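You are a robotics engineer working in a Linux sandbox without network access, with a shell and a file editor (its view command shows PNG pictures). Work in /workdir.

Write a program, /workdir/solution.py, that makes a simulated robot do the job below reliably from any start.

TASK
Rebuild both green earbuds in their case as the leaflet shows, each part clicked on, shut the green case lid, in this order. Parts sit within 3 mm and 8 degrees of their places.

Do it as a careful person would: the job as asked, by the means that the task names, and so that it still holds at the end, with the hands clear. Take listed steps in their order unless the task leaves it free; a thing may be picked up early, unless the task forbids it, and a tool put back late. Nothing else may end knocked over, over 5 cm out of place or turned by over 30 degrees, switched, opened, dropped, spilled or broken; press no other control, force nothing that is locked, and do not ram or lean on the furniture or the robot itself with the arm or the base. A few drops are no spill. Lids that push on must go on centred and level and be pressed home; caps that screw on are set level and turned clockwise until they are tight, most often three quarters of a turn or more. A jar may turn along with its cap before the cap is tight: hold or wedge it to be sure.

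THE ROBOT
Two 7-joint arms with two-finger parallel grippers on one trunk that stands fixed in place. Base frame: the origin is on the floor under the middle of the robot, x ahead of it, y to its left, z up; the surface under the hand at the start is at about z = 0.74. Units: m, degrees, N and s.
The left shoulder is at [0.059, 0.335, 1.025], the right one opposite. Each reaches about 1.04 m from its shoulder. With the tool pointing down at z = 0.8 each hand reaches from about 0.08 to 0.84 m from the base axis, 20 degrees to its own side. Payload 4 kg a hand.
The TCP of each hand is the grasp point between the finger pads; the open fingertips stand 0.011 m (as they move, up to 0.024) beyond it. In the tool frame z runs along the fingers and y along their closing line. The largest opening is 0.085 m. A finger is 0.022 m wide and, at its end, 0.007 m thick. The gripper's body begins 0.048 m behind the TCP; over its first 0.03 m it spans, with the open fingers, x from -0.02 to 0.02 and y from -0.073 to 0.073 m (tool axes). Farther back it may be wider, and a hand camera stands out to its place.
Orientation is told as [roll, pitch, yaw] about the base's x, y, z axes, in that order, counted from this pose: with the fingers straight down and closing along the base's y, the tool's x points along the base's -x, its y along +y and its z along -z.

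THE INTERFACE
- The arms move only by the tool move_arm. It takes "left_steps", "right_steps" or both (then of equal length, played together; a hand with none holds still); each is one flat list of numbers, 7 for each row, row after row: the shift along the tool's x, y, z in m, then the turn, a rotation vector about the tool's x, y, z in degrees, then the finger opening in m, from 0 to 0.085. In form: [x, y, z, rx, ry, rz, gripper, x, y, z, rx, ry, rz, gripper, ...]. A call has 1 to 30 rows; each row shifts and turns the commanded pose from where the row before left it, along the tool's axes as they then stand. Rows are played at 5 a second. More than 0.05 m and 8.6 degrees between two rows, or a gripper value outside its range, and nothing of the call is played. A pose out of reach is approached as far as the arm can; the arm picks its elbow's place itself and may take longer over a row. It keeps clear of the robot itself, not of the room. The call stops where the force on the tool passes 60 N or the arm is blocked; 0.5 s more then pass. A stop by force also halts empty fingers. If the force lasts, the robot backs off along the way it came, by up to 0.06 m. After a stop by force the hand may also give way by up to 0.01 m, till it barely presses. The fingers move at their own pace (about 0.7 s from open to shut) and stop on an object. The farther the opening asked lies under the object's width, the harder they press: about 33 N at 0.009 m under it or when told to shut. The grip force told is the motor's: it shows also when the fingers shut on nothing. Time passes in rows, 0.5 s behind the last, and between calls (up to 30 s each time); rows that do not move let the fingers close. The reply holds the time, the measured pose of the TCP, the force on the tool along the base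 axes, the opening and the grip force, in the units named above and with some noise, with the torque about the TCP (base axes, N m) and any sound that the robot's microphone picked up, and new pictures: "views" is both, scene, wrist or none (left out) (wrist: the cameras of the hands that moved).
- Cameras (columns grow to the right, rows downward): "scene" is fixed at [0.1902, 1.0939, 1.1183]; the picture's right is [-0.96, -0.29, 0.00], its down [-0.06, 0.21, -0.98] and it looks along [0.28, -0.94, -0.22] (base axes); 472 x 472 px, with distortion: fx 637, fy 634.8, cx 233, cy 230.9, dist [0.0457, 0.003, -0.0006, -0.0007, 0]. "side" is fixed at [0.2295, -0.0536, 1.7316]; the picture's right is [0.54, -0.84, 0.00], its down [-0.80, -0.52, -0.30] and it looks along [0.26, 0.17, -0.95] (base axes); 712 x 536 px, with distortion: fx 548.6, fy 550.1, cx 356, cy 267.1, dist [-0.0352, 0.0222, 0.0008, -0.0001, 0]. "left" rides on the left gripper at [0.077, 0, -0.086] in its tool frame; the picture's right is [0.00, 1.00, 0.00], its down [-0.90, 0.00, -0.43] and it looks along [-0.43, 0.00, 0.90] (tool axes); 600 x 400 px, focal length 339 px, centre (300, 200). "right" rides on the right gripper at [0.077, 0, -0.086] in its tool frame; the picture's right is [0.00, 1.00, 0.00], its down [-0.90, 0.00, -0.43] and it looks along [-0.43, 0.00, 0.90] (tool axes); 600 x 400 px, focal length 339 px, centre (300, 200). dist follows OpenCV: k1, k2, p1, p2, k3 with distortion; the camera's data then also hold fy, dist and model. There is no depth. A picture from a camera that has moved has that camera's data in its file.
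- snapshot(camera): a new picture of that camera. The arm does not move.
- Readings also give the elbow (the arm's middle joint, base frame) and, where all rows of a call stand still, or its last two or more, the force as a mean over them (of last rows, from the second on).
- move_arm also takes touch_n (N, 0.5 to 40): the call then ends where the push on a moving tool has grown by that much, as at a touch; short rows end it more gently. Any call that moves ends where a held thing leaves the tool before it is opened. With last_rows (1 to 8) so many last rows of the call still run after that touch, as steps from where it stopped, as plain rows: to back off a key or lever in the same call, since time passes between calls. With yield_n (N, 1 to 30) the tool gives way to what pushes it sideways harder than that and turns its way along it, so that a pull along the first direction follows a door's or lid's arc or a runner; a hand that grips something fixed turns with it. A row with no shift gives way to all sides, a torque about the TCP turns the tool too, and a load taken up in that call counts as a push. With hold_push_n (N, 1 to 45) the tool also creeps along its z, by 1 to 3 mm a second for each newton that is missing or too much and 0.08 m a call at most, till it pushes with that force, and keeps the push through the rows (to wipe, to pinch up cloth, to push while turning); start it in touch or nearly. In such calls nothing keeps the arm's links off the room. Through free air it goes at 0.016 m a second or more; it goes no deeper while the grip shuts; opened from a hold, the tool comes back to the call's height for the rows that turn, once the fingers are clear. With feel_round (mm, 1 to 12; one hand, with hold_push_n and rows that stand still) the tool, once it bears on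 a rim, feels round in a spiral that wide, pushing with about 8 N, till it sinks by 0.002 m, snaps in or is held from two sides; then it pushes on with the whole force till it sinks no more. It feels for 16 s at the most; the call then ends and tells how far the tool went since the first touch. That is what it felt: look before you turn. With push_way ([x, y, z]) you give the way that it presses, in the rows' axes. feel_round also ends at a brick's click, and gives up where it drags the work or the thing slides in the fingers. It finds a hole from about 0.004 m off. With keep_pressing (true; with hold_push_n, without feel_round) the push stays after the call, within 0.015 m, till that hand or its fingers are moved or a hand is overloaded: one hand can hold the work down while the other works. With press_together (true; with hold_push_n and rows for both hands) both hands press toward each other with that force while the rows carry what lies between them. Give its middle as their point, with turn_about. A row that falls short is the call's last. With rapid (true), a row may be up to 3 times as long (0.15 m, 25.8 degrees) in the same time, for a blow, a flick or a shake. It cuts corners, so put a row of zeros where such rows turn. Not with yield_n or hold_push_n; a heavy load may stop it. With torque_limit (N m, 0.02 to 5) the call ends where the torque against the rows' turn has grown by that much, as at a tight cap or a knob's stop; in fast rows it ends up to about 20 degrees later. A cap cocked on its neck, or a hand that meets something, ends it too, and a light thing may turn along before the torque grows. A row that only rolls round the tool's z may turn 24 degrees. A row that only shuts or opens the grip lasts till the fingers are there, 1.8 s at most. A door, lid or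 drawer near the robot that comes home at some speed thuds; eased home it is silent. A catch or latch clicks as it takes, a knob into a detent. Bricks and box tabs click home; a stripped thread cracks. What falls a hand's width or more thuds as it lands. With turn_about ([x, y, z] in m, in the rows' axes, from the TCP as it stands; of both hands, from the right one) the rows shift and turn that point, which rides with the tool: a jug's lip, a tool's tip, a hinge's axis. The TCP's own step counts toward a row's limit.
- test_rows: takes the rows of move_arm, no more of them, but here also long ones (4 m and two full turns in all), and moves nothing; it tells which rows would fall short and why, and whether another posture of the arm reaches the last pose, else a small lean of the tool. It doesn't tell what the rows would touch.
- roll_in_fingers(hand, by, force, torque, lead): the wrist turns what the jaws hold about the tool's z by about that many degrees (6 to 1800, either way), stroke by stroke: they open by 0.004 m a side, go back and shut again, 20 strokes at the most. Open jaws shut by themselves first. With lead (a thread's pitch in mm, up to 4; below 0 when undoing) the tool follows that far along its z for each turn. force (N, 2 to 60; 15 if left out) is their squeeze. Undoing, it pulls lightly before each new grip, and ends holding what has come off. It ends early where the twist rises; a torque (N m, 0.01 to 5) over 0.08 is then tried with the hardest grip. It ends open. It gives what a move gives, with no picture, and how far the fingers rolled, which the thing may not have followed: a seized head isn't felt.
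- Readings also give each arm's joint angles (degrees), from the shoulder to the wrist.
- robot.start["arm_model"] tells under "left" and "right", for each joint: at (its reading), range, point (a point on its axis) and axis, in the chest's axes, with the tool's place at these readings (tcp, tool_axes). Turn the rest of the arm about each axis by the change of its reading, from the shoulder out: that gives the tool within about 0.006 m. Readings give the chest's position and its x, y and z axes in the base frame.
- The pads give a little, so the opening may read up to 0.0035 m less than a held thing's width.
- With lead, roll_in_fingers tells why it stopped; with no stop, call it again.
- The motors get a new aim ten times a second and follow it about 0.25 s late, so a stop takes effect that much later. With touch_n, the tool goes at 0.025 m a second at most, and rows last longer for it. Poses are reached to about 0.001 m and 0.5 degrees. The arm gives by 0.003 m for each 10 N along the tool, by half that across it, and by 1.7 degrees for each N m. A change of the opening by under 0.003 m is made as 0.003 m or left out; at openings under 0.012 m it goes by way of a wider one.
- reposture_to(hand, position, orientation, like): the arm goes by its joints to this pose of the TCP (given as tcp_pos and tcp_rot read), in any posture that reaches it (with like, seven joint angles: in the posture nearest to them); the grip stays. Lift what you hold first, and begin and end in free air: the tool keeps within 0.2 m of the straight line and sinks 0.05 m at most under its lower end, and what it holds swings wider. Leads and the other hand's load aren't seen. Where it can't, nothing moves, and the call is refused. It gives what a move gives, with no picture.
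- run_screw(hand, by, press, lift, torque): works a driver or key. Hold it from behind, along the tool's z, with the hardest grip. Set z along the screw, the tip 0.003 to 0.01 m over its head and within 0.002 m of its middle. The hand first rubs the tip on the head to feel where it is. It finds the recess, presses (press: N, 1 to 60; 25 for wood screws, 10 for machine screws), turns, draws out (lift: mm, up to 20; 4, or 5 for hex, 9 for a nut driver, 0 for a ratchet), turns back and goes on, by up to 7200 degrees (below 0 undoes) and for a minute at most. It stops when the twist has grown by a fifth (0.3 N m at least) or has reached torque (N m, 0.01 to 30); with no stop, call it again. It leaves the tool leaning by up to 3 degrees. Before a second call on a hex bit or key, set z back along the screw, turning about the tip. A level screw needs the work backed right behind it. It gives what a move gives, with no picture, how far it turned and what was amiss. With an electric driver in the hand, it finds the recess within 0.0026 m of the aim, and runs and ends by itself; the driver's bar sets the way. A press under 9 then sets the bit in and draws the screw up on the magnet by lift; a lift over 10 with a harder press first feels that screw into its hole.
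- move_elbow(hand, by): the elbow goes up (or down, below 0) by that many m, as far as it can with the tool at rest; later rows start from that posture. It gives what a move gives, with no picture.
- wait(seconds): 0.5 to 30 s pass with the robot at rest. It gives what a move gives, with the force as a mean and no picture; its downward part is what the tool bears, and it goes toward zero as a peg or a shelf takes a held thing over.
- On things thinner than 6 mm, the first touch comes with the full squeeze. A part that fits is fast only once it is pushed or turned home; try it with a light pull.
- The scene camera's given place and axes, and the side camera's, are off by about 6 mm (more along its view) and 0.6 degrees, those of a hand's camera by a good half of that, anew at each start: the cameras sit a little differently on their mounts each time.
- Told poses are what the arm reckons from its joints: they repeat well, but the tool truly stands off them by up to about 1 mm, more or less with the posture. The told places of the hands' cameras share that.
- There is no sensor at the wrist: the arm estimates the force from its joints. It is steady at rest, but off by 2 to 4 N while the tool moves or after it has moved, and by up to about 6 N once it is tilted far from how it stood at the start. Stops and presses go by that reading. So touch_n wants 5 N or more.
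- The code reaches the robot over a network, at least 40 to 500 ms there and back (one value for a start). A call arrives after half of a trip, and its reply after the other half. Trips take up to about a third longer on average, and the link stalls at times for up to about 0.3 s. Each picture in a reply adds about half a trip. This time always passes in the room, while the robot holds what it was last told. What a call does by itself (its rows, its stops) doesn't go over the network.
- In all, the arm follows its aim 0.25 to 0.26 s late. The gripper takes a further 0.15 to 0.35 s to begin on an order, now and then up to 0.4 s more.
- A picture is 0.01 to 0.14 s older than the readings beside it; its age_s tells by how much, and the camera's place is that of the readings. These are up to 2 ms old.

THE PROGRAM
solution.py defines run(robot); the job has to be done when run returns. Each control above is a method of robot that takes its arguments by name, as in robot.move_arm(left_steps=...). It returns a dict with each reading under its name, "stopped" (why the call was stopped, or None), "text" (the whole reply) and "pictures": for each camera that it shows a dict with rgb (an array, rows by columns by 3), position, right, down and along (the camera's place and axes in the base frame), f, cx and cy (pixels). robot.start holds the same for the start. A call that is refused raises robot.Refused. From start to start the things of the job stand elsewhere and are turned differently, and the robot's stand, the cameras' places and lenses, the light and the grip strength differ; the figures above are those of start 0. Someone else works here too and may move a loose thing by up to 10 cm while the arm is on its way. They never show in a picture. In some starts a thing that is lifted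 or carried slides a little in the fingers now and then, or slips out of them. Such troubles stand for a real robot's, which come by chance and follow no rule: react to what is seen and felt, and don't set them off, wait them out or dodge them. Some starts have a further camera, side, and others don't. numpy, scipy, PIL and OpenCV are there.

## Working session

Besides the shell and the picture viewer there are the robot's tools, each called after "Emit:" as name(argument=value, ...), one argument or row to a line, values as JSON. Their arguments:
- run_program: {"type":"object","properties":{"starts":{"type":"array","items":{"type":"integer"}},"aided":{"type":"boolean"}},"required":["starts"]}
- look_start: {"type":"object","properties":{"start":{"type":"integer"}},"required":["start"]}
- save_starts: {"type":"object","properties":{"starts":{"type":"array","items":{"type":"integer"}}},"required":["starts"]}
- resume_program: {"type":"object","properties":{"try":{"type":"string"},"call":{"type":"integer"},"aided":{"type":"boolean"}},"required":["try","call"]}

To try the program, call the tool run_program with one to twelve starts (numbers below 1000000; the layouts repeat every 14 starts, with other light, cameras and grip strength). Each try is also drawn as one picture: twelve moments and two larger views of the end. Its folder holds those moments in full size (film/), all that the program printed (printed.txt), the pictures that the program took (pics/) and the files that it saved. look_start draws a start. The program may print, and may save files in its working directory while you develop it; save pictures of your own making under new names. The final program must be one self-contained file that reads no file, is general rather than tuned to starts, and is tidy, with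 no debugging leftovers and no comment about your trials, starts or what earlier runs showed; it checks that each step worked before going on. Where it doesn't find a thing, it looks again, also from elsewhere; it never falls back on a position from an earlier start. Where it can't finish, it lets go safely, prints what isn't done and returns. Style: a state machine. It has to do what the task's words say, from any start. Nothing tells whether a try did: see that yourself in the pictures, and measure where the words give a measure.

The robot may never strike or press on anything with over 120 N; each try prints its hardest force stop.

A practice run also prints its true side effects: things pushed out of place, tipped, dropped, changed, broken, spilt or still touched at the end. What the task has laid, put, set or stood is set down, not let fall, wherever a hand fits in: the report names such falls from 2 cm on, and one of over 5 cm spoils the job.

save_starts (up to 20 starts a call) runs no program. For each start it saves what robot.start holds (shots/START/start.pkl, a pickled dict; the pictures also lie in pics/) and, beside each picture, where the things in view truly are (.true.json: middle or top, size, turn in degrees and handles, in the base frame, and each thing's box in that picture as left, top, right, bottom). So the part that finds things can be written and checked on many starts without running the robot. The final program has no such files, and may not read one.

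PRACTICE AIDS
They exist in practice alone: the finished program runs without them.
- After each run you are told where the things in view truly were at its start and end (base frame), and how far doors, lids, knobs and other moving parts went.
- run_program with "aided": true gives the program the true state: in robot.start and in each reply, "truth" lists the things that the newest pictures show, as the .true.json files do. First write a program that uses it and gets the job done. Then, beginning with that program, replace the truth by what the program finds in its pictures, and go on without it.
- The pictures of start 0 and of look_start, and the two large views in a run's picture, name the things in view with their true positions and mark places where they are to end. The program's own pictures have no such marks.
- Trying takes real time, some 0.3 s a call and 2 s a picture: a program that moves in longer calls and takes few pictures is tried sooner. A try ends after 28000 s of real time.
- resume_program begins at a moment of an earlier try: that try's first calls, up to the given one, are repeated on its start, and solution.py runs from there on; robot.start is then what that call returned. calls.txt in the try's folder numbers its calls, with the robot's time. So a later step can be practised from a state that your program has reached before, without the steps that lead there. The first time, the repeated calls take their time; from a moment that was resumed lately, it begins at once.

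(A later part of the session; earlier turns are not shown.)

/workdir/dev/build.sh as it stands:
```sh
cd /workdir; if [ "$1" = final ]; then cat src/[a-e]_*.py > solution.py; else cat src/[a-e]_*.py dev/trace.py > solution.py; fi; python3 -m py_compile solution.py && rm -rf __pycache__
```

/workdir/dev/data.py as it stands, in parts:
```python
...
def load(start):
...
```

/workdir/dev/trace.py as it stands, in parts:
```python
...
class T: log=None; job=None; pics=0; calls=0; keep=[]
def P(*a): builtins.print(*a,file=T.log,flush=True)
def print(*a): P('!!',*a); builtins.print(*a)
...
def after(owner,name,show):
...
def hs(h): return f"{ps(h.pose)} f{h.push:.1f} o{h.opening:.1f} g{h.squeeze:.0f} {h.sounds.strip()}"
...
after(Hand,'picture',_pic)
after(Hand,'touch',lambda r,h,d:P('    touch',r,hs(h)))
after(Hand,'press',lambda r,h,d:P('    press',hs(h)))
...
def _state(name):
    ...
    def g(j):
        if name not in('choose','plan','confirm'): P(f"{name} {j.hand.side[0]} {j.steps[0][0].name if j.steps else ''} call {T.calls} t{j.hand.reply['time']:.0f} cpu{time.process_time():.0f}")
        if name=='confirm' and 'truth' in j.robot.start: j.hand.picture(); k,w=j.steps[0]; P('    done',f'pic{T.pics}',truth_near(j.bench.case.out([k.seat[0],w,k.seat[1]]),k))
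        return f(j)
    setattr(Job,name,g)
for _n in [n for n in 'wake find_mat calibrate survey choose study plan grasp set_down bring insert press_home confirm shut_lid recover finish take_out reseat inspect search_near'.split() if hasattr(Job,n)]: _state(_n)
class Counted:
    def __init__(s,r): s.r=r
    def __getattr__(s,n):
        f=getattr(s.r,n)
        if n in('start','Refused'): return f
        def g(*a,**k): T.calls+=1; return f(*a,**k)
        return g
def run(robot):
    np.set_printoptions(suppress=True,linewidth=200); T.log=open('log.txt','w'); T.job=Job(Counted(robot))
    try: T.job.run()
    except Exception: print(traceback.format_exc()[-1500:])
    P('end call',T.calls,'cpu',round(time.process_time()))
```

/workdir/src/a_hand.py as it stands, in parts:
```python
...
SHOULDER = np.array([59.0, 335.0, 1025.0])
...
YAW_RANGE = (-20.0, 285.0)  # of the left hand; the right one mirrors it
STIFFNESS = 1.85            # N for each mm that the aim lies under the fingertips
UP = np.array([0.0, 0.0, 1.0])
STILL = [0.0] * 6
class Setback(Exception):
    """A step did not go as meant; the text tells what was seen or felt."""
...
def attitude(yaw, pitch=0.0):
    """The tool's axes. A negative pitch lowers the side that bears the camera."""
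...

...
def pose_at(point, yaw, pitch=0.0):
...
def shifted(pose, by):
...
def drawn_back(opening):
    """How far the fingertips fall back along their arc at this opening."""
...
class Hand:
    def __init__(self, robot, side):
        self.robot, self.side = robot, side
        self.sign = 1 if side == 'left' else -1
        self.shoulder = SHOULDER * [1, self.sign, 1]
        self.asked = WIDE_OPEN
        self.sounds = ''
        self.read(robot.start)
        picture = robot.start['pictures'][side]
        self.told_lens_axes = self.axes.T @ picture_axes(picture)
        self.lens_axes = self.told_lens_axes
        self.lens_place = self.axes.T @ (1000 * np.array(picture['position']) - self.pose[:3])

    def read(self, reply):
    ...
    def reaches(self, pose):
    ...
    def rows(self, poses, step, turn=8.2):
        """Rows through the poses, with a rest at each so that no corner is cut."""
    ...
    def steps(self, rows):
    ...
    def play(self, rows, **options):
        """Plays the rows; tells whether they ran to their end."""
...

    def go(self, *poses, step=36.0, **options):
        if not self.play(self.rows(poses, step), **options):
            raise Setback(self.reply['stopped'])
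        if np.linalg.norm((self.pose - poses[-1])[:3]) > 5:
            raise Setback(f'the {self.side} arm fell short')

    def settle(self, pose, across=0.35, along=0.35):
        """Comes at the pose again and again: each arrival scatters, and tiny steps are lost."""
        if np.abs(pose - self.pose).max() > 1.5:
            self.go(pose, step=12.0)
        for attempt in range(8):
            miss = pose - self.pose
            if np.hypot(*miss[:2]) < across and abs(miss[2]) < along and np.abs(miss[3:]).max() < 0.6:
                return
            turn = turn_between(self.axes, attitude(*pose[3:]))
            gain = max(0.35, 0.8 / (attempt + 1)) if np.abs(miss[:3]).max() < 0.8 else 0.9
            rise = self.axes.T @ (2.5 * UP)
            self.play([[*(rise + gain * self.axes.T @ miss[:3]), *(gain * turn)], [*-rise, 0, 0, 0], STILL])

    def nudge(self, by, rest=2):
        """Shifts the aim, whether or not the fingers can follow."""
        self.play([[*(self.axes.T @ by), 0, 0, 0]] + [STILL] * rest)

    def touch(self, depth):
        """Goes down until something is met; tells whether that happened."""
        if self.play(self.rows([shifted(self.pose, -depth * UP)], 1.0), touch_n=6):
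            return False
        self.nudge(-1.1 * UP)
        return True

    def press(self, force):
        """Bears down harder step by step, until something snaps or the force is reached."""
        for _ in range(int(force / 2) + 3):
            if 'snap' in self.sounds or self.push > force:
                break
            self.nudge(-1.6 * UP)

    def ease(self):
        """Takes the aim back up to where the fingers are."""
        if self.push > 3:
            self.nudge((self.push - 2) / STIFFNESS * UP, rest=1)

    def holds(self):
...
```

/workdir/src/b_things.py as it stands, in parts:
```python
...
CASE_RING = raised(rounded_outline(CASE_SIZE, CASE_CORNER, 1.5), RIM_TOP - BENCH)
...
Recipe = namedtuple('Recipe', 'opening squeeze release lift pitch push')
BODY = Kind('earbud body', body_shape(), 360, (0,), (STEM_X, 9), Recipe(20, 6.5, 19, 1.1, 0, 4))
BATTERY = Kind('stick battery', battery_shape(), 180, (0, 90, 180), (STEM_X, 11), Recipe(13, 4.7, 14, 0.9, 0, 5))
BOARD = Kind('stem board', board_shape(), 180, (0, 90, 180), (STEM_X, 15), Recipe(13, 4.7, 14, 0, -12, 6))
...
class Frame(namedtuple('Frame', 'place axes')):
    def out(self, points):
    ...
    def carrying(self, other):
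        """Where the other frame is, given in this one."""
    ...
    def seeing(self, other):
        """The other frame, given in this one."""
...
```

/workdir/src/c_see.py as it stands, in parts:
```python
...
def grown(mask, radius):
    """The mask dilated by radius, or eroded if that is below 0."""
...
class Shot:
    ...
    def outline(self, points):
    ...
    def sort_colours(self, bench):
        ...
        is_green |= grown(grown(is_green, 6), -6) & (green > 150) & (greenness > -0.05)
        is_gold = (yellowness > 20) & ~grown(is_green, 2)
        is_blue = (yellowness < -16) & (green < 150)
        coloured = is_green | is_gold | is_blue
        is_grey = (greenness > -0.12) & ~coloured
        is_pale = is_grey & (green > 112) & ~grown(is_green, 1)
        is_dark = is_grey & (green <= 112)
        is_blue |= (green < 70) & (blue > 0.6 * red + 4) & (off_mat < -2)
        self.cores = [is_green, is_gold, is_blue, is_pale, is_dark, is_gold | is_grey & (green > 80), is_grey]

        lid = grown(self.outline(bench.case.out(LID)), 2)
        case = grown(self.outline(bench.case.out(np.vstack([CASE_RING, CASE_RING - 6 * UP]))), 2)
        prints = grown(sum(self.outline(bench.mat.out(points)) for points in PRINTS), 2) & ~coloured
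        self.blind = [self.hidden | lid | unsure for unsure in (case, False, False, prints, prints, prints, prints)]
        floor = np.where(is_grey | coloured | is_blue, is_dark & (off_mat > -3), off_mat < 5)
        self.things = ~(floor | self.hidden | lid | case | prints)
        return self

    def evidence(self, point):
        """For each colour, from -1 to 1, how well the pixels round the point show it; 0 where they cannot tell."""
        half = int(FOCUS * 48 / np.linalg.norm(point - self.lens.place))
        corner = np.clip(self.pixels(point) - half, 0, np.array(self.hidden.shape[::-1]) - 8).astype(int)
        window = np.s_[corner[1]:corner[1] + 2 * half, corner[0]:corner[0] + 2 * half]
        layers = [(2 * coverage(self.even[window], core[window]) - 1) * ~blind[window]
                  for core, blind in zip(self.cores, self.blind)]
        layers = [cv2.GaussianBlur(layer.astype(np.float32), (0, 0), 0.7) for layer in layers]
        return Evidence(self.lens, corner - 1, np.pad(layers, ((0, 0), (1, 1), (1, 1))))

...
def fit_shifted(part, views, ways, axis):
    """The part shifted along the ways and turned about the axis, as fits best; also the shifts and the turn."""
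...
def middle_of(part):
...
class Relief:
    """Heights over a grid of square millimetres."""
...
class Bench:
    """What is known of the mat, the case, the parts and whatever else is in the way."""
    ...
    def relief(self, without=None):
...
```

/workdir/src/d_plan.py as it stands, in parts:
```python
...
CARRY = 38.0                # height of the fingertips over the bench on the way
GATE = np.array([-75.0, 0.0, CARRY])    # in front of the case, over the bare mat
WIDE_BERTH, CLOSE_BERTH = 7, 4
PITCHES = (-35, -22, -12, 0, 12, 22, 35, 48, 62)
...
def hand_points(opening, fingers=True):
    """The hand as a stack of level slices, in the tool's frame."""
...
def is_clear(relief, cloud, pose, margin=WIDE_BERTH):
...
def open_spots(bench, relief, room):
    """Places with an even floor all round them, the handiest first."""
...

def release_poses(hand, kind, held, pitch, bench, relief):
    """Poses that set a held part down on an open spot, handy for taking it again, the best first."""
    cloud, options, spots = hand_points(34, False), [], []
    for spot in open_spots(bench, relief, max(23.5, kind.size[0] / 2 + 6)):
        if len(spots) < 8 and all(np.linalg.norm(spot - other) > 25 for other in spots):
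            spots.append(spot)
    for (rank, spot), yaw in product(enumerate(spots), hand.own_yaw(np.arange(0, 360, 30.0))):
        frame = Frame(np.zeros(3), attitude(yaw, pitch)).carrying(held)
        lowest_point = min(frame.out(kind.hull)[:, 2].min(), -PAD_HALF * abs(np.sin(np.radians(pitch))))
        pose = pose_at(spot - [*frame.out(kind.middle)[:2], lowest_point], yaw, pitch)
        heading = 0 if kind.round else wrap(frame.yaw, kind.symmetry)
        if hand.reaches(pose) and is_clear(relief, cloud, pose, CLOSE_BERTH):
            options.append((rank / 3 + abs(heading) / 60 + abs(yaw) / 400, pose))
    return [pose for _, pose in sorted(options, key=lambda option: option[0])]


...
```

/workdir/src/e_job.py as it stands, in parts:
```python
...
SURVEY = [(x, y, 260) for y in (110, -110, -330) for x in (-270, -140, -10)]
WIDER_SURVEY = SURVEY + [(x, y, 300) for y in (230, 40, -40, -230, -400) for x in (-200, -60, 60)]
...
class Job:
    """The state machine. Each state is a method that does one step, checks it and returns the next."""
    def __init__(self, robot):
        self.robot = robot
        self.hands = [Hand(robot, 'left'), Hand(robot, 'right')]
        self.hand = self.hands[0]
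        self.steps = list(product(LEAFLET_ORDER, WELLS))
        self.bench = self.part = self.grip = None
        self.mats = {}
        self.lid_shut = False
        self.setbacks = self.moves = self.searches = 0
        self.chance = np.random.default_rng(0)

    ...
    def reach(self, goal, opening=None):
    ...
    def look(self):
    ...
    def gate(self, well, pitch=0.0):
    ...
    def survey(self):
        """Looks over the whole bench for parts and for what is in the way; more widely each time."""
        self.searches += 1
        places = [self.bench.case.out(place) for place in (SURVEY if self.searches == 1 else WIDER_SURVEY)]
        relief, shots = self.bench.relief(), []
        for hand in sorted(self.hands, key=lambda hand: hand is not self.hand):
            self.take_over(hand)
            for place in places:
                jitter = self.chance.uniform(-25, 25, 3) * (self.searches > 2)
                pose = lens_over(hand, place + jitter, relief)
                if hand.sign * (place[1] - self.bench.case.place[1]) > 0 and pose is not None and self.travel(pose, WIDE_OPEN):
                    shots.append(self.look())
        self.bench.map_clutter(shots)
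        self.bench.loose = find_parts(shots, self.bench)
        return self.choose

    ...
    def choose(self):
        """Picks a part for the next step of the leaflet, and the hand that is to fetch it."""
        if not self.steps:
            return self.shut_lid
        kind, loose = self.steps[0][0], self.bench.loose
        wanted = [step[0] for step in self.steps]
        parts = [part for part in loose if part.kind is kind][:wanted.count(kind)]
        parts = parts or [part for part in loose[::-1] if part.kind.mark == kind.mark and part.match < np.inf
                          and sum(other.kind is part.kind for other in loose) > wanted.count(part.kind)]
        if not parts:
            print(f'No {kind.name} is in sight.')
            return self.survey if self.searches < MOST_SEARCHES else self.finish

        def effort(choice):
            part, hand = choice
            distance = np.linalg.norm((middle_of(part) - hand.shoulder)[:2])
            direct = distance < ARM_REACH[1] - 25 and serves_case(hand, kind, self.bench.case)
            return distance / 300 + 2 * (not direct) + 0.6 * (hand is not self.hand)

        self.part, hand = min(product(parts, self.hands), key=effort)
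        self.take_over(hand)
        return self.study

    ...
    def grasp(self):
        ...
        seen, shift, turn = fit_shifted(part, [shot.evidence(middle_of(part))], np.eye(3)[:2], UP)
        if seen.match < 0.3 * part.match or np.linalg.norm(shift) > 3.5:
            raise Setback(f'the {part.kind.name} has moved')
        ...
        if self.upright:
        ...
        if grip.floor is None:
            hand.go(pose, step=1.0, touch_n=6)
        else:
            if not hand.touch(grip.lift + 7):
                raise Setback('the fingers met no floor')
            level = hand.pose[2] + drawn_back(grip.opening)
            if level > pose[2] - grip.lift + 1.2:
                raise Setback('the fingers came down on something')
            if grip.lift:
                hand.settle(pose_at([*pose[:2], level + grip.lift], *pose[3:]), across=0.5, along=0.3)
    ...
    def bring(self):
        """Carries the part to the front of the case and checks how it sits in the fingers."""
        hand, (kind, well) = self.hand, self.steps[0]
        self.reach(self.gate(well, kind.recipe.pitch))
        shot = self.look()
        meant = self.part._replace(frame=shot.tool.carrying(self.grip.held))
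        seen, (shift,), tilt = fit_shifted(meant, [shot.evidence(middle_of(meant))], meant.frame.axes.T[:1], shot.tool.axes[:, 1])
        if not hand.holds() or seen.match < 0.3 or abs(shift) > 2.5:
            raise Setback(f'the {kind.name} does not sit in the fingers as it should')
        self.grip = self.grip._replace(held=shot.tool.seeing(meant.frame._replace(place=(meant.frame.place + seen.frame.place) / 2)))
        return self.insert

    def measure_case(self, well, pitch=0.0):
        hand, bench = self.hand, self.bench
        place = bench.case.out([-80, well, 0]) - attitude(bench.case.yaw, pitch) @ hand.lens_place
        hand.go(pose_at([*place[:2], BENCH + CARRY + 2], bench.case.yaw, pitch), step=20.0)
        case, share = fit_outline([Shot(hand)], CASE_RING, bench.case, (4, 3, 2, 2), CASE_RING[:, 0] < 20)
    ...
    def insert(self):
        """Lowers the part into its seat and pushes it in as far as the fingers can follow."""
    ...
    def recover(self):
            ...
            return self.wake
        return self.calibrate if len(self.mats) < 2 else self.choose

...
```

View /workdir/v/a.png

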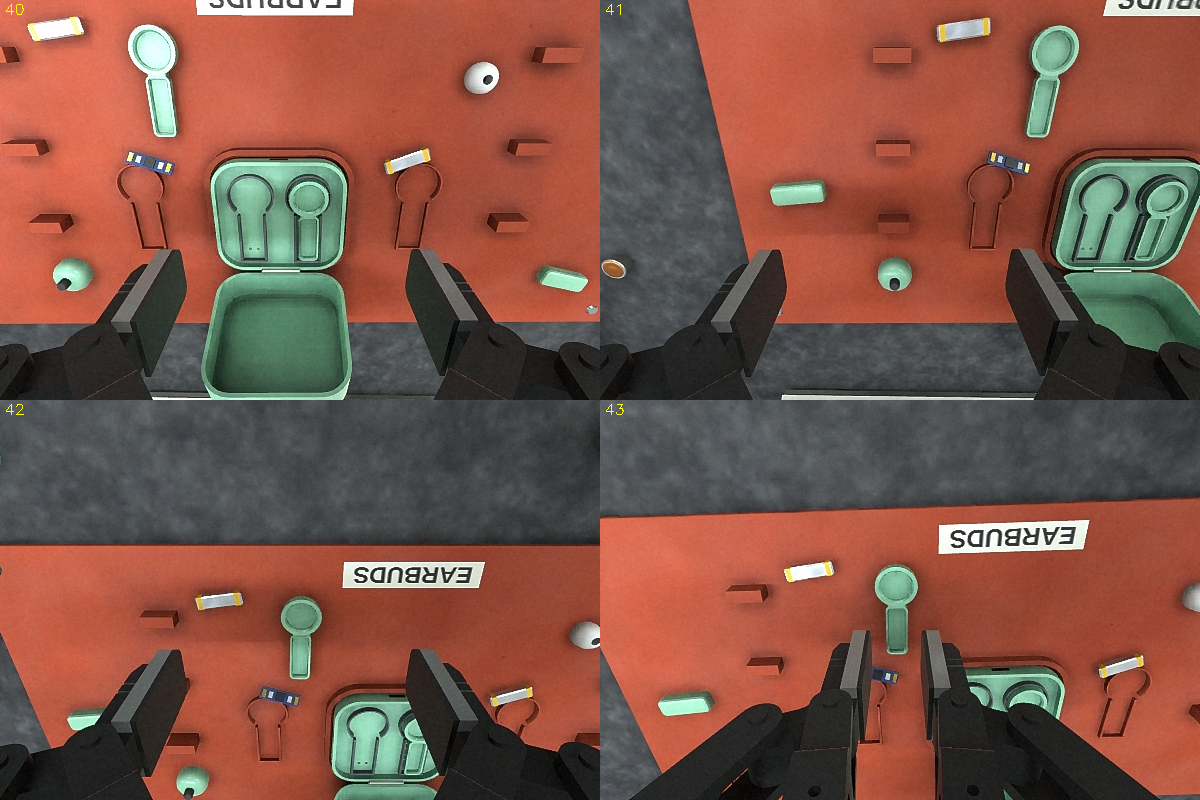

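```bash
cd /workdir; python3 - <<'E'
def sub(p,*pairs):
    s=open(p).read()
    for a,b in zip(pairs[::2],pairs[1::2]):
        assert s.count(a)==1,(p,a,s.count(a)); s=s.replace(a,b)
    open(p,'w').write(s)
open('dev/sub.py','w').write('''def sub(p,*pairs):
    p='/workdir/'+p; s=open(p).read()
    for a,b in zip(pairs[::2],pairs[1::2]):
        assert s.count(a)==1,(p,a,s.count(a)); s=s.replace(a,b)
    open(p,'w').write(s)
''')
sub('src/a_hand.py',
"STIFFNESS = 1.85            # N for each mm that the aim lies under the fingertips\n","",
"        self.sounds = ''\n        self.read(robot.start)","        self.sounds = ''\n        self.sunk = 0.0     # how far the aim lies under the fingertips while they bear on something\n        self.read(robot.start)",
"""    def go(self, *poses, step=36.0, **options):
        if not self.play(self.rows(poses, step), **options):""","""    def go(self, *poses, step=36.0):
        self.ease()
        if not self.play(self.rows(poses, step)):""",
"""        if np.abs(pose - self.pose).max() > 1.5:
            self.go(pose, step=12.0)
        for attempt in range(8):
""","""        self.ease()
        if np.abs(pose - self.pose).max() > 1.5:
            self.go(pose, step=12.0)
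        for attempt in range(12):
""",
"""            self.play([[*(rise + gain * self.axes.T @ miss[:3]), *(gain * turn)], [*-rise, 0, 0, 0], STILL])
""","""            if not self.play([[*(rise + gain * self.axes.T @ miss[:3]), *(gain * turn)], [*-rise, 0, 0, 0], STILL]):
                raise Setback(self.reply['stopped'])
""",
'''    def nudge(self, by, rest=2):
        """Shifts the aim, whether or not the fingers can follow."""
        self.play([[*(self.axes.T @ by), 0, 0, 0]] + [STILL] * rest)

    def touch(self, depth):
        """Goes down until something is met; tells whether that happened."""
        if self.play(self.rows([shifted(self.pose, -depth * UP)], 1.0), touch_n=6):
            return False
        self.nudge(-1.1 * UP)
        return True
''','''    def sink(self, depth, rows=1, **options):
        """Lowers the aim, whether or not the fingers can follow; tells whether it got there."""
        aim = self.pose[2] - self.sunk - depth
        ran = self.play([[*(self.axes.T @ (-depth / rows * UP)), 0, 0, 0]] * rows + [STILL] * 2, **options)
        self.sunk = (self.pose[2] - aim) * ran
        return ran

    def touch(self, gap):
        """Goes down onto what is expected that far below, and bears on it lightly."""
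        self.sink(gap + 6, int(gap) + 6, touch_n=6)
        self.sink(1.1 - self.sunk)
''',
"            self.nudge(-1.6 * UP)","            self.sink(1.6)",
"""        if self.push > 3:
            self.nudge((self.push - 2) / STIFFNESS * UP, rest=1)
""","""        if self.sunk > 0.5:
            self.sink(-self.sunk)
        self.sunk = 0.0
""")
sub('src/b_things.py',"Recipe(13, 4.7, 14, 0.9, 0, 5)","Recipe(13, 4.7, 14, 0, 0, 5)")
sub('src/c_see.py',
"""        self.cores = [is_green,""","""        self.solid = is_grey | coloured | is_blue
        self.cores = [is_green,""",
"""        case = grown(self.outline(bench.case.out(np.vstack([CASE_RING, CASE_RING - 6 * UP]))), 2)
""","""        shapes = [bench.case.out(np.vstack([CASE_RING, CASE_RING - 6 * UP]))]
        case = grown(sum(map(self.outline, shapes + [part.frame.out(part.kind.hull) for part in bench.built])), 2)
""",
"floor = np.where(is_grey | coloured | is_blue, is_dark","floor = np.where(self.solid, is_dark",
'''    def evidence(self, point):
        """For each colour, from -1 to 1, how well the pixels round the point show it; 0 where they cannot tell."""
''','''    def evidence(self, point, shaded=False):
        """For each colour, from -1 to 1, how well the pixels round the point show it; 0 where they cannot tell.

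        In the shade between the fingers, anything but the mat's red may be any colour.
        """
        cores = [self.solid] * len(self.cores) if shaded else self.cores
''',"for core, blind in zip(self.cores, self.blind)]","for core, blind in zip(cores, self.blind)]")
E
grep -n "nudge\|touch(\|STIFF" src/*.py
```

```text
src/a_hand.py:175:    def touch(self, gap):
src/e_job.py:250:            if not hand.touch(grip.lift + 7):
src/e_job.py:271:        hand.touch(13)
src/e_job.py:311:        hand.touch(10)
src/e_job.py:327:        hand.touch(9)
src/e_job.py:355:        hand.touch(12)
```

```bash
cd /workdir; python3 - <<'E'
import sys; sys.path.insert(0,'dev')
from sub import sub
sub('src/a_hand.py',
'''        self.sink(gap + 6, int(gap) + 6, touch_n=6)
        self.sink(1.1 - self.sunk)
''','''        self.ease()
        bottom = self.pose[2] - gap - 6
        for _ in range(3):
            depth = self.pose[2] - bottom
            if self.sunk < 0.6 and depth > 2:
                self.sink(depth, int(depth), touch_n=6)
                self.sink(1.3 - self.sunk)
''')
sub('src/d_plan.py',
'''GATE = np.array([-75.0, 0.0, CARRY])    # in front of the case, over the bare mat
''','''GATE = np.array([-75.0, 0.0, CARRY])    # in front of the case, in its frame
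''',
'''def release_poses(''','''def showing_pose(hand, kind, bench, relief):
    """A pose near the case in which the camera sees the held part against the bare mat."""
    axes = attitude(bench.case.yaw, kind.recipe.pitch)
    sight = axes @ hand.lens_place
    for spot in open_spots(bench, relief, 18):
        pose = pose_at(spot + sight * (BENCH + CARRY - MAT_TOP) / sight[2], bench.case.yaw, kind.recipe.pitch)
        if spot[2] == MAT_TOP and hand.reaches(pose) and is_clear(relief, hand_points(20), pose):
            return pose
    return pose_at(bench.case.out(GATE), bench.case.yaw, kind.recipe.pitch)


def release_poses(''')
sub('src/e_job.py',
'''        self.bench = self.part = self.grip = None
''','''        self.bench = None
        self.part, self.upright = None, False
        self.planned = self.grip = self.release = None
''',
'''        self.searches += 1
        places = [self.bench.case.out(place) for place in (SURVEY if self.searches == 1 else WIDER_SURVEY)]
''','''        places = [self.bench.case.out(place) for place in (WIDER_SURVEY if self.searches else SURVEY)]
''',
"(self.searches > 2)","(self.searches > 1)",
" and part.match < np.inf\n","\n",
'''            print(f'No {kind.name} is in sight.')
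''','''            print(f'No {kind.name} is in sight.')
            self.searches += 1
''',
'''            hand.go(pose, step=1.0, touch_n=6)
        else:
            if not hand.touch(grip.lift + 7):
                raise Setback('the fingers met no floor')
            level = hand.pose[2] + drawn_back(grip.opening)
            if level > pose[2] - grip.lift + 1.2:
                raise Setback('the fingers came down on something')
''','''            hand.sink(hand.pose[2] - pose[2], 4, touch_n=6)
        else:
            hand.touch(grip.lift + 3.5)
            level = hand.pose[2] + drawn_back(grip.opening)
            if abs(level - pose[2] + grip.lift + 0.5) > 1.8:
                raise Setback('the fingers did not come down on the floor')
''',
"hand.touch(13)","hand.touch(9)",
'''        hand, (kind, well) = self.hand, self.steps[0]
        self.reach(self.gate(well, kind.recipe.pitch))
        shot = self.look()
        meant = self.part._replace(frame=shot.tool.carrying(self.grip.held))
        seen, (shift,), tilt = fit_shifted(meant, [shot.evidence(middle_of(meant))], meant.frame.axes.T[:1], shot.tool.axes[:, 1])
        if not hand.holds() or seen.match < 0.3 or abs(shift) > 2.5:
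            raise Setback(f'the {kind.name} does not sit in the fingers as it should')
        self.grip = self.grip._replace(held=shot.tool.seeing(meant.frame._replace(place=(meant.frame.place + seen.frame.place) / 2)))
        return self.insert
''','''        hand, (kind, well) = self.hand, self.steps[0]
        self.reach(showing_pose(hand, kind, self.bench, self.bench.relief(without=self.part)))
        shot = self.look()
        meant = self.part._replace(frame=shot.tool.carrying(self.grip.held))
        view = shot.evidence(middle_of(meant), shaded=kind.mark != GREEN)
        seen, (shift,), tilt = fit_shifted(meant, [view], meant.frame.axes.T[:1], shot.tool.axes[:, 1])
        if not hand.holds() or seen.match < 0.3 or abs(shift) > 2.5:
            raise Setback(f'the {kind.name} does not sit in the fingers as it should')
        trust = np.interp(abs(shift), (0.4, 1.2), (0.5, 1.0))
        place = meant.frame.place + trust * (seen.frame.place - meant.frame.place)
        self.grip = self.grip._replace(held=shot.tool.seeing(meant.frame._replace(place=place)))
        self.reach(self.gate(well, kind.recipe.pitch))
        return self.insert
''',
"hand.touch(10)","hand.touch(6)",
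"        hand.touch(9)\n        hand.press(4 if","        hand.touch(5)\n        hand.press(4 if",
"hand.touch(12)","hand.touch(8)",
"return self.calibrate if len(self.mats) < 2 else self.choose","return self.calibrate if len(self.mats) < 2 else self.survey",
)
s=open('dev/trace.py').read()
s=s.replace("P('    touch',r,hs(h))","P('    touch',hs(h))")
s=s.replace("        return f(j)\n","        T.keep.append((T.calls,name,snapshot(j)))\n        return f(j)\n")
s=s.replace("class Counted:",'''def plain(o):
    if isinstance(o,Kind): return ('@Kind',o.name)
    if isinstance(o,Hand): return ('@Hand',o.side)
    if isinstance(o,Relief): return ('@Relief',o.corner,T.reliefs.setdefault(id(o),(o,cv2.imencode('.png',np.round(o.widened[0]-BENCH).astype(np.uint8))[1].tobytes()))[1])
    if isinstance(o,Bench): return ('@Bench',{k:plain(getattr(o,k)) for k in('mat','case','clutter','loose','built')})
    if isinstance(o,Shot): return ('@Shot',o.n,plain(o.tool),plain(o.lens),o.opening)
    if hasattr(o,'_fields'): return ('@'+type(o).__name__,*map(plain,o))
    if isinstance(o,(list,tuple)): return type(o)(map(plain,o))
    if isinstance(o,dict): return {plain(k):plain(v) for k,v in o.items()}
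    return o
T.reliefs={}; T.fits=[]
def snapshot(j): return plain(({k:v for k,v in j.__dict__.items() if k not in('robot','hands','chance')},[{k:getattr(h,k) for k in('asked','sunk','sounds','lens_place','lens_axes','told_lens_axes')} for h in j.hands]))
def _shot(r,s,*a): s.n=T.pics; T.shot=s
after(Shot,'__init__',_shot)
after(None,'examine',lambda r,*a:T.fits.append(('examine',plain((a,r)),T.job.hand.reply.get('truth'))))
after(None,'find_parts',lambda r,*a:T.fits.append(('find',plain((a,r)),None)))
after(None,'fit_shifted',lambda r,*a:T.fits.append(('shifted',plain(((a[0],T.shot,T.job.bench,a[2],a[3]),r)),T.job.hand.reply.get('truth'))))
def unplain(o,H,shot=None):
    u=lambda x:unplain(x,H,shot)
    if isinstance(o,tuple) and o and isinstance(o[0],str) and o[0][:1]=='@':
        t=o[0][1:]
        if t=='Kind': return {k.name:k for k in LEAFLET_ORDER}[o[1]]
        if t=='Hand': return H[o[1]=='right']
        if t=='Relief': return Relief(o[1],BENCH+cv2.imdecode(np.frombuffer(o[2],np.uint8),0))
        if t=='Bench': d=u(o[1]); b=Bench(d['mat']); b.__dict__.update(d); return b
        if t=='Shot': return shot(*map(u,o[1:]))
        return globals()[t](*map(u,o[1:]))
    if isinstance(o,(list,tuple)): return type(o)(map(u,o))
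    if isinstance(o,dict): return {u(k):u(v) for k,v in o.items()}
    return o
RESUME=None
def resumed(robot):
    import base64; name,(attrs,hands)=pickle.loads(base64.b64decode(RESUME)); j=Job.__new__(Job); j.robot=robot; j.chance=np.random.default_rng(1); j.hands=[]
    for side,d in zip(('left','right'),hands):
        h=Hand.__new__(Hand); h.robot,h.side,h.sign=robot,side,1 if side=='left' else -1; h.shoulder=SHOULDER*[1,h.sign,1]; h.__dict__.update(d); h.read(LAST); j.hands.append(h)
    j.__dict__.update(unplain(attrs,j.hands)); first=getattr(j,name); j.wake=lambda:first; return j
class Counted:''')
s=s.replace("T.job=Job(Counted(robot))\n","global LAST\n    if RESUME: LAST=robot.start if 'left_tcp_pos' in robot.start else robot.wait(seconds=0.5)\n    T.job=resumed(Counted(robot)) if RESUME else Job(Counted(robot))\n")
s=s.replace("    P('end call'","    pickle.dump((T.keep,T.fits),open('states.pkl','wb'))\n    P('end call'")
open('dev/trace.py','w').write(s)
open('dev/resume.py','w').write('''"""resume.py RUN CALL [state] [extra.py]: builds solution.py that goes on from the state begun at that call"""
import sys,glob,pickle,base64,os
d=glob.glob(f'/workdir/runs/{int(sys.argv[1]):03d}_*')[0]; keep,_=pickle.load(open(d+'/states.pkl','rb'))
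c,name,snap=[k for k in keep if k[0]==int(sys.argv[2])][-1]
os.system('sh /workdir/dev/build.sh'); name=sys.argv[3] if len(sys.argv)>3 else name
open('/workdir/solution.py','a').write(f"\\nRESUME={base64.b64encode(pickle.dumps((name,snap)))!r}\\n"+(open(sys.argv[4]).read() if len(sys.argv)>4 else ''))
print(d.split('/')[-1],c,name)
''')
E
sh dev/build.sh; tail -8 solution.py
```

```text
def run(robot):
    np.set_printoptions(suppress=True,linewidth=200); T.log=open('log.txt','w'); global LAST
    if RESUME: LAST=robot.start if 'left_tcp_pos' in robot.start else robot.wait(seconds=0.5)
    T.job=resumed(Counted(robot)) if RESUME else Job(Counted(robot))
    try: T.job.run()
    except Exception: print(traceback.format_exc()[-1500:])
    pickle.dump((T.keep,T.fits),open('states.pkl','wb'))
    P('end call',T.calls,'cpu',round(time.process_time()))
```

Emit:
run_program(
  starts=[2,1],
  aided=true,
)

```text
start 2: the program ran to its end; ended at 1165 s after 965 calls; force stops 0; side effects: none; picture: runs/028_start2/film.png
truly, at the start (base frame, m): earbud body middle [0.639, 0.098, 0.745], turned -34.0 degrees; earbud body middle [0.65, 0.257, 0.742], turned 164.0 degrees; stick battery middle [0.531, 0.089, 0.746], turned -69.0 degrees; stem board middle [0.516, 0.186, 0.745], turned -78.0 degrees; stem lid middle [0.599, 0.182, 0.747], turned -104.0 degrees; earbud speaker middle [0.412, 0.099, 0.743], turned 166.0 degrees; earbud dome middle [0.594, -0.082, 0.751], turned 101.0 degrees; soft ear tip middle [0.397, 0.156, 0.744], turned -42.0 degrees; stick battery middle [0.477, -0.054, 0.746], turned -82.0 degrees; stem board middle [0.531, -0.029, 0.746], turned -108.0 degrees; stem lid middle [0.546, -0.127, 0.747], turned -85.0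 degrees; earbud speaker middle [0.591, -0.232, 0.743], turned -107.0 degrees; earbud dome middle [0.417, -0.143, 0.747], turned 17.0 degrees; soft ear tip middle [0.495, 0.114, 0.748], turned -8.0 degrees; green case lid middle [0.611, 0.03, 0.777], turned to 106.0 degrees (shut 0.0, open 106.0); green earbud case middle [0.558, 0.03, 0.748], turned -90.0 degrees
truly, at the end (base frame, m): earbud body middle [0.56, 0.017, 0.751], turned -180.0 degrees; earbud body middle [0.56, 0.044, 0.751], turned -180.0 degrees; stick battery middle [0.57, 0.017, 0.753], turned 1.0 degrees; stem board middle [0.516, 0.186, 0.745], turned -78.0 degrees; stem lid middle [0.599, 0.182, 0.747], turned -104.0 degrees; earbud speaker middle [0.412, 0.099, 0.743], turned 166.0 degrees; earbud dome middle [0.594, -0.082, 0.751], turned 101.0 degrees; soft ear tip middle [0.397, 0.156, 0.744], turned -42.0 degrees; stick battery middle [0.57, 0.044, 0.753], turned 1.0 degrees; stem board middle [0.451, 0.029, 0.744], turned -180.0 degrees; stem lid middle [0.546, -0.127, 0.747], turned -85.0 degrees; earbud speaker middle [0.591, -0.232, 0.743], turned -107.0 degrees; earbud dome middle [0.417, -0.143, 0.747], turned 17.0 degrees; soft ear tip middle [0.495, 0.114, 0.748], turned -8.0 degrees; green case lid middle [0.612, 0.031, 0.777], turned to 106.0 degrees (shut 0.0, open 106.0); orange lead middle [0.42, -0.462, 0.742]
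truly, parts that move: green case lid turns from 0 (shut) to 106 (open) degrees: 106 at the start, 106 to 106 on the way, 106 at the end
bring: stopped in row 3 (left hand): the held thing left the tool; the commanded pose is now the measured one
bring: the stem board does not sit in the fingers as it should
bring: the stem board does not sit in the fingers as it should
bring: stopped in row 5 (right hand): the held thing left the tool; the commanded pose is now the measured one
grasp: the stem board has moved
bring: the stem board does not sit in the fingers as it should
bring: the stem board does not sit in the fingers as it should
bring: the stem board does not sit in the fingers as it should
bring: the stem board does not sit in the fingers as it should
bring: the stem board does not sit in the fingers as it should
bring: the stem board does not sit in the fingers as it should
Not done: the stem board of the left earbud.
Not done: the stem board of the right earbud.
Not done: the stem lid of the left earbud.
Not done: the stem lid of the right earbud.
Not done: the speaker of the left earbud.
Not done: the speaker of the right earbud.
Not done: the dome of the left earbud.
Not done: the dome of the right earbud.
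Not done: the ear tip of the left earbud.
Not done: the ear tip of the right earbud.
Not done: shutting the lid.

start 1: the program ran to its end; ended at 1725 s after 1421 calls; force stops 0; side effects: none; picture: runs/028_start1/film.png
truly, at the start (base frame, m): earbud body middle [0.389, -0.254, 0.742], turned -175.0 degrees; earbud body middle [0.583, -0.386, 0.742], turned 37.0 degrees; stick battery middle [0.587, 0.039, 0.746], turned -63.0 degrees; stem board middle [0.57, -0.017, 0.745], turned -85.0 degrees; stem lid middle [0.485, -0.102, 0.747], turned -94.0 degrees; earbud speaker middle [0.342, -0.193, 0.743], turned -131.0 degrees; earbud dome middle [0.669, 0.111, 0.747], turned 68.0 degrees; soft ear tip middle [0.384, 0.0, 0.744], turned -31.0 degrees; stick battery middle [0.498, -0.226, 0.746], turned -98.0 degrees; stem board middle [0.566, -0.191, 0.748], turned -68.0 degrees; stem lid middle [0.575, -0.262, 0.747], turned -79.0 degrees; earbud speaker middle [0.491, -0.17, 0.747], turned 84.0 degrees; earbud dome middle [0.639, -0.01, 0.749], turned 52.0 degrees; soft ear tip middle [0.41, -0.195, 0.744], turned -171.0 degrees; green case lid middle [0.611, -0.12, 0.777], turned to 106.0 degrees (shut 0.0, open 106.0); purple wide plug middle [0.531, -0.468, 0.744], turned -90.0 degrees
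truly, at the end (base frame, m): earbud body middle [0.559, -0.106, 0.751], turned -180.0 degrees; earbud body middle [0.56, -0.133, 0.751], turned 180.0 degrees; stick battery middle [0.57, -0.133, 0.753], turned 0.0 degrees; stem board middle [0.57, -0.133, 0.756], turned -1.0 degrees; stem lid middle [0.569, -0.106, 0.756], turned -180.0 degrees; earbud speaker middle [0.476, -0.12, 0.747], turned -120.0 degrees; earbud dome middle [0.669, 0.111, 0.747], turned 68.0 degrees; soft ear tip middle [0.384, 0.0, 0.744], turned -31.0 degrees; stick battery middle [0.569, -0.106, 0.753], turned 0.0 degrees; stem board middle [0.569, -0.106, 0.756], turned 180.0 degrees; stem lid middle [0.57, -0.133, 0.756], turned 0.0 degrees; earbud speaker middle [0.491, -0.17, 0.747], turned 84.0 degrees; earbud dome middle [0.639, -0.01, 0.749], turned 52.0 degrees; soft ear tip middle [0.41, -0.195, 0.744], turned -171.0 degrees; green case lid middle [0.612, -0.12, 0.777], turned to 106.0 degrees (shut 0.0, open 106.0); purple lead middle [0.42, -0.494, 0.742]
truly, parts that move: green case lid turns from 0 (shut) to 106 (open) degrees: 106 at the start, 104.3 to 106 on the way, 106 at the end
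bring: the stem board does not sit in the fingers as it should
bring: the stem board does not sit in the fingers as it should
bring: the stem board does not sit in the fingers as it should
bring: the stem board does not sit in the fingers as it should
bring: the stem board does not sit in the fingers as it should
bring: the stem board does not sit in the fingers as it should
grasp: the stem board has moved
bring: the stem board does not sit in the fingers as it should
bring: the stem board does not sit in the fingers as it should
bring: the speaker does not sit in the fingers as it should
bring: the speaker does not sit in the fingers as it should
bring: the speaker does not sit in the fingers as it should
bring: the speaker does not sit in the fingers as it should
bring: the speaker does not sit in the fingers as it should
bring: the speaker does not sit in the fingers as it should
bring: the speaker does not sit in the fingers as it should
bring: the speaker does not sit in the fingers as it should
bring: the speaker does not sit in the fingers as it should
bring: the speaker does not sit in the fingers as it should
Not done: the speaker of the left earbud.
Not done: the speaker of the right earbud.
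Not done: the dome of the left earbud.
Not done: the dome of the right earbud.
Not done: the ear tip of the left earbud.
Not done: the ear tip of the right earbud.
Not done: shutting the lid.
```

```bash
cd /workdir; cat > dev/log.sh <<'E'
# log.sh RUNDIR [from-pattern] [lines]: compact log
sed -e 's/  */ /g; s/ cpu[0-9]*//; s/\[ /[/g; s/ *\]/]/g; s/| true [a-z ]*/|/; s/stick //; s/earbud //; s/ call / c/' /workdir/runs/$1/log.txt | grep -v "^ found" | sed -n "/${2:-.}/,\$p" | head -${3:-60}
E
sh dev/log.sh 028_start2 "study . battery" 95
```

```text
study r battery c289 t363
 seen battery [-80.9 -84. 6.] y98 t0 s83 m0.92 True 3 pic58 |[-81. -83.9 6.] y-82.0 T0
 grip right [-80.9 -84. 4.] y-82 p0 o13.0 sq4.7 floor 744.0 held [0. 0. 0.] -> False
grasp r battery c301 t373
 shifted m0.95 s74 [0.03 -0.31] turn -0.2 pic59 |[-81. -83.9 6.] y-82.0 T0
 touch [-80.4 -83.9 3.6] y-82 p0 f3.3 o13.3 g0 
 jaws 4.7 [-80.3 -83.7 3.5] y-82 p0 f2.8 o5.9 g3 
bring r battery c317 t394
 shifted m1.00 s77 [-0.19] turn -1.2 pic60 |[-83. -0.9 40.] y0.0 T2
insert r battery c323 t401
 outline [1. 0.2] 0.1 0.98 pic61
 touch [12.2 13.8 12.6] y0 p0 f2.1 o5.9 g4 
 press [12.4 14. 12.4] y0 p0 f6.3 o5.9 g4 
 jaws 14.0 [12. 13.6 12.2] y0 p-0 f0.0 o14.0 g0 
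press_home r battery c344 t429
 touch [12.5 13.7 13.5] y-0 p0 f4.2 o0.0 g22 snap
 press [12.5 13.7 13.5] y-0 p0 f4.2 o0.0 g22 snap
 done pic62 |[12. 14.1 13.] y1.0 T0
study r battery c353 t442
 seen battery [-27.3 58.7 6.] y111 t2 s80 m0.92 False 3 pic65 |[-27. 59.1 6.] y-69.0 T0
 grip right [-20.3 61.4 12.2] y-159 p48 o28.6 sq17.4 floor 744.0 held [-11.1 0. -0.] -> [-59. 17.6 12.3] y-90 p48
grasp r battery c366 t457
 shifted m0.96 s92 [-0.34 -0.08] turn -0.1 pic66 |[-27. 59.1 6.] y-69.0 T0
 touch [-20.6 61.7 11.4] y-159 p48 f4.0 o29.3 g0 snap
 jaws 17.4 [-20.6 62.3 11.8] y-159 p48 f5.0 o20.3 g8 snap
set_down r battery c379 t476
 touch [-58.3 17.4 11.9] y-90 p48 f3.0 o20.3 g8 snap
 jaws 30.6 [-58.2 17.4 11.9] y-90 p48 f0.3 o30.8 g0 snap
study r battery c388 t490
 seen battery [-59.8 10.5 6.] y0 t0 s82 m0.89 True 3 pic69 |[-60. 10.1 6.] y0.0 T0
 grip right [-59.8 10.5 4.] y0 p0 o13.0 sq4.7 floor 744.0 held [0. 0. 0.] -> False
grasp r battery c401 t506
 shifted m0.91 s73 [0.24 -0.01] turn 0.3 pic70 |[-60. 10.1 6.] y0.0 T0
 touch [-59.7 10.8 3.8] y0 p0 f3.1 o12.9 g0 snap
 jaws 4.7 [-59.3 10.5 3.6] y0 p0 f2.4 o5.9 g8 snap
bring r battery c422 t531
 shifted m1.00 s76 [-0.49] turn -0.6 pic71 |[-84. 10.1 41.] y0.0 T0
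insert r battery c428 t536
 outline [0.6 0.3] 0.1 0.97 pic72
 touch [12.2 -13.3 12.4] y0 p0 f3.3 o5.9 g8 
 press [12.3 -13.1 12.3] y0 p0 f5.9 o5.9 g8 
 jaws 14.0 [12.2 -13.2 12.5] y0 p0 f0.8 o14.0 g0 
press_home r battery c442 t555
 touch [12.3 -12.8 13.4] y0 p0 f3.0 o0.0 g22 snap
 press [12.3 -12.8 13.4] y0 p0 f3.0 o0.0 g22 snap
 done pic73 |[12. -12.9 13.] y1.0 T0
study r stem board c451 t569
 seen stem board [-26.4 -58.5 6.8] y-108 t38 s62 m0.85 False 3 pic76 |[-27. -58.9 6.] y-108.0 T32
 grip right [-19. -60.9 12.6] y-198 p48 o27.5 sq17.3 floor None held [-9.7 -0. -0.8] -> [-59.4 10. 6.3] y-90 p12
grasp r stem board c464 t581
 shifted m0.97 s74 [-0.35 0.09] turn -0.4 pic77 |[-27. -58.9 6.] y-108.0 T32
 jaws 17.3 [-19. -61.1 13.] y-198 p48 f1.5 o20.3 g8 snap
set_down r stem board c479 t607
 touch [-59.1 10.1 5.8] y-90 p12 f2.8 o20.3 g8 snap
 jaws 29.5 [-59.2 10. 5.8] y-90 p12 f0.1 o29.6 g0 snap
study r stem board c488 t622
 seen stem board [-59.3 -0.4 5.1] y0 t0 s70 m0.89 True 3 pic80 |[-60. -0.9 5.] y0.0 T0
 grip right [-48.5 -0.3 6.3] y0 p-12 o13.0 sq4.7 floor 744.0 held [11. 0. -0.] -> False
grasp r stem board c501 t636
 shifted m0.92 s61 [0.08 -0.09] turn -0.1 pic81 |[-60. -0.9 5.] y0.0 T0
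 touch [-48.2 -0. 5.9] y-0 p-12 f3.0 o12.9 g0 snap
 jaws 4.7 [-48.7 -0.5 5.8] y0 p-12 f3.9 o5.9 g11 snap
bring r stem board c517 t656
 shifted m1.00 s85 [-3.44] turn -9.3 pic82 |[-107. -0.9 38.] y0.0 T6
!! bring: the stem board does not sit in the fingers as it should
recover r stem board c521 t659
set_down r stem board c522 t660
 touch [-48.3 1. 5.9] y0 p-12 f2.2 o5.9 g12 snap
 jaws 15.0 [-48.4 1. 6.1] y0 p-12 f0.1 o14.8 g0 snap
study r stem board c530 t671
 seen stem board [-59.1 1. 5.1] y1 t0 s72 m0.90 True 3 pic85 |[-59. 1.1 5.] y1.0 T0
 grip right [-48.3 1.1 6.3] y1 p-12 o13.0 sq4.7 floor 744.0 held [11. -0. -0.] -> False
grasp r stem board c543 t683
 shifted m0.90 s62 [-0.32 -0.06] turn -0.0 pic86 |[-59. 1.1 5.] y1.0 T0
 touch [-48.5 1. 5.9] y1 p-12 f3.4 o12.9 g0 snap
 jaws 4.7 [-48.4 0.8 5.8] y1 p-12 f3.0 o5.9 g7 snap
bring r stem board c560 t704
 shifted m1.00 s87 [-2.62] turn -22.0 pic87 |[-107. 0.1 38.] y1.0 T11
!! bring: the stem board does not sit in the fingers as it should
recover r stem board c564 t708
set_down r stem board c565 t709
 touch [-48.4 0.3 6.2] y0 p-12 f4.1 o5.9 g6 snap
 jaws 15.0 [-48.6 0.2 6.2] y0 p-12 f1.5 o14.8 g0 snap
study r stem board c573 t720
 seen stem board [-59. -0. 5.1] y0 t0 s71 m0.91 True 3 pic90 |[-59. 0.1 5.] y0.0 T0
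 grip right [-48.3 -0. 6.3] y0 p-12 o13.0 sq4.7 floor 744.0 held [11. 0. -0.] -> False
grasp r stem board c586 t731
 shifted m0.88 s59 [0.23 -0.06] turn -0.0 pic91 |[-59. 0.1 5.] y0.0 T0
 touch [-48.5 0.3 5.8] y0 p-12 f3.2 o12.9 g0 snap
 jaws 4.7 [-48.5 0.3 5.9] y0 p-12 f3.8 o5.9 g11 snap
bring r stem board c599 t747
!! bring: stopped in row 5 (right hand): the held thing left the tool; the commanded pose is now the measured one
recover r stem board c602 t750
survey r stem board c605 t753
study l stem board c636 t788
```

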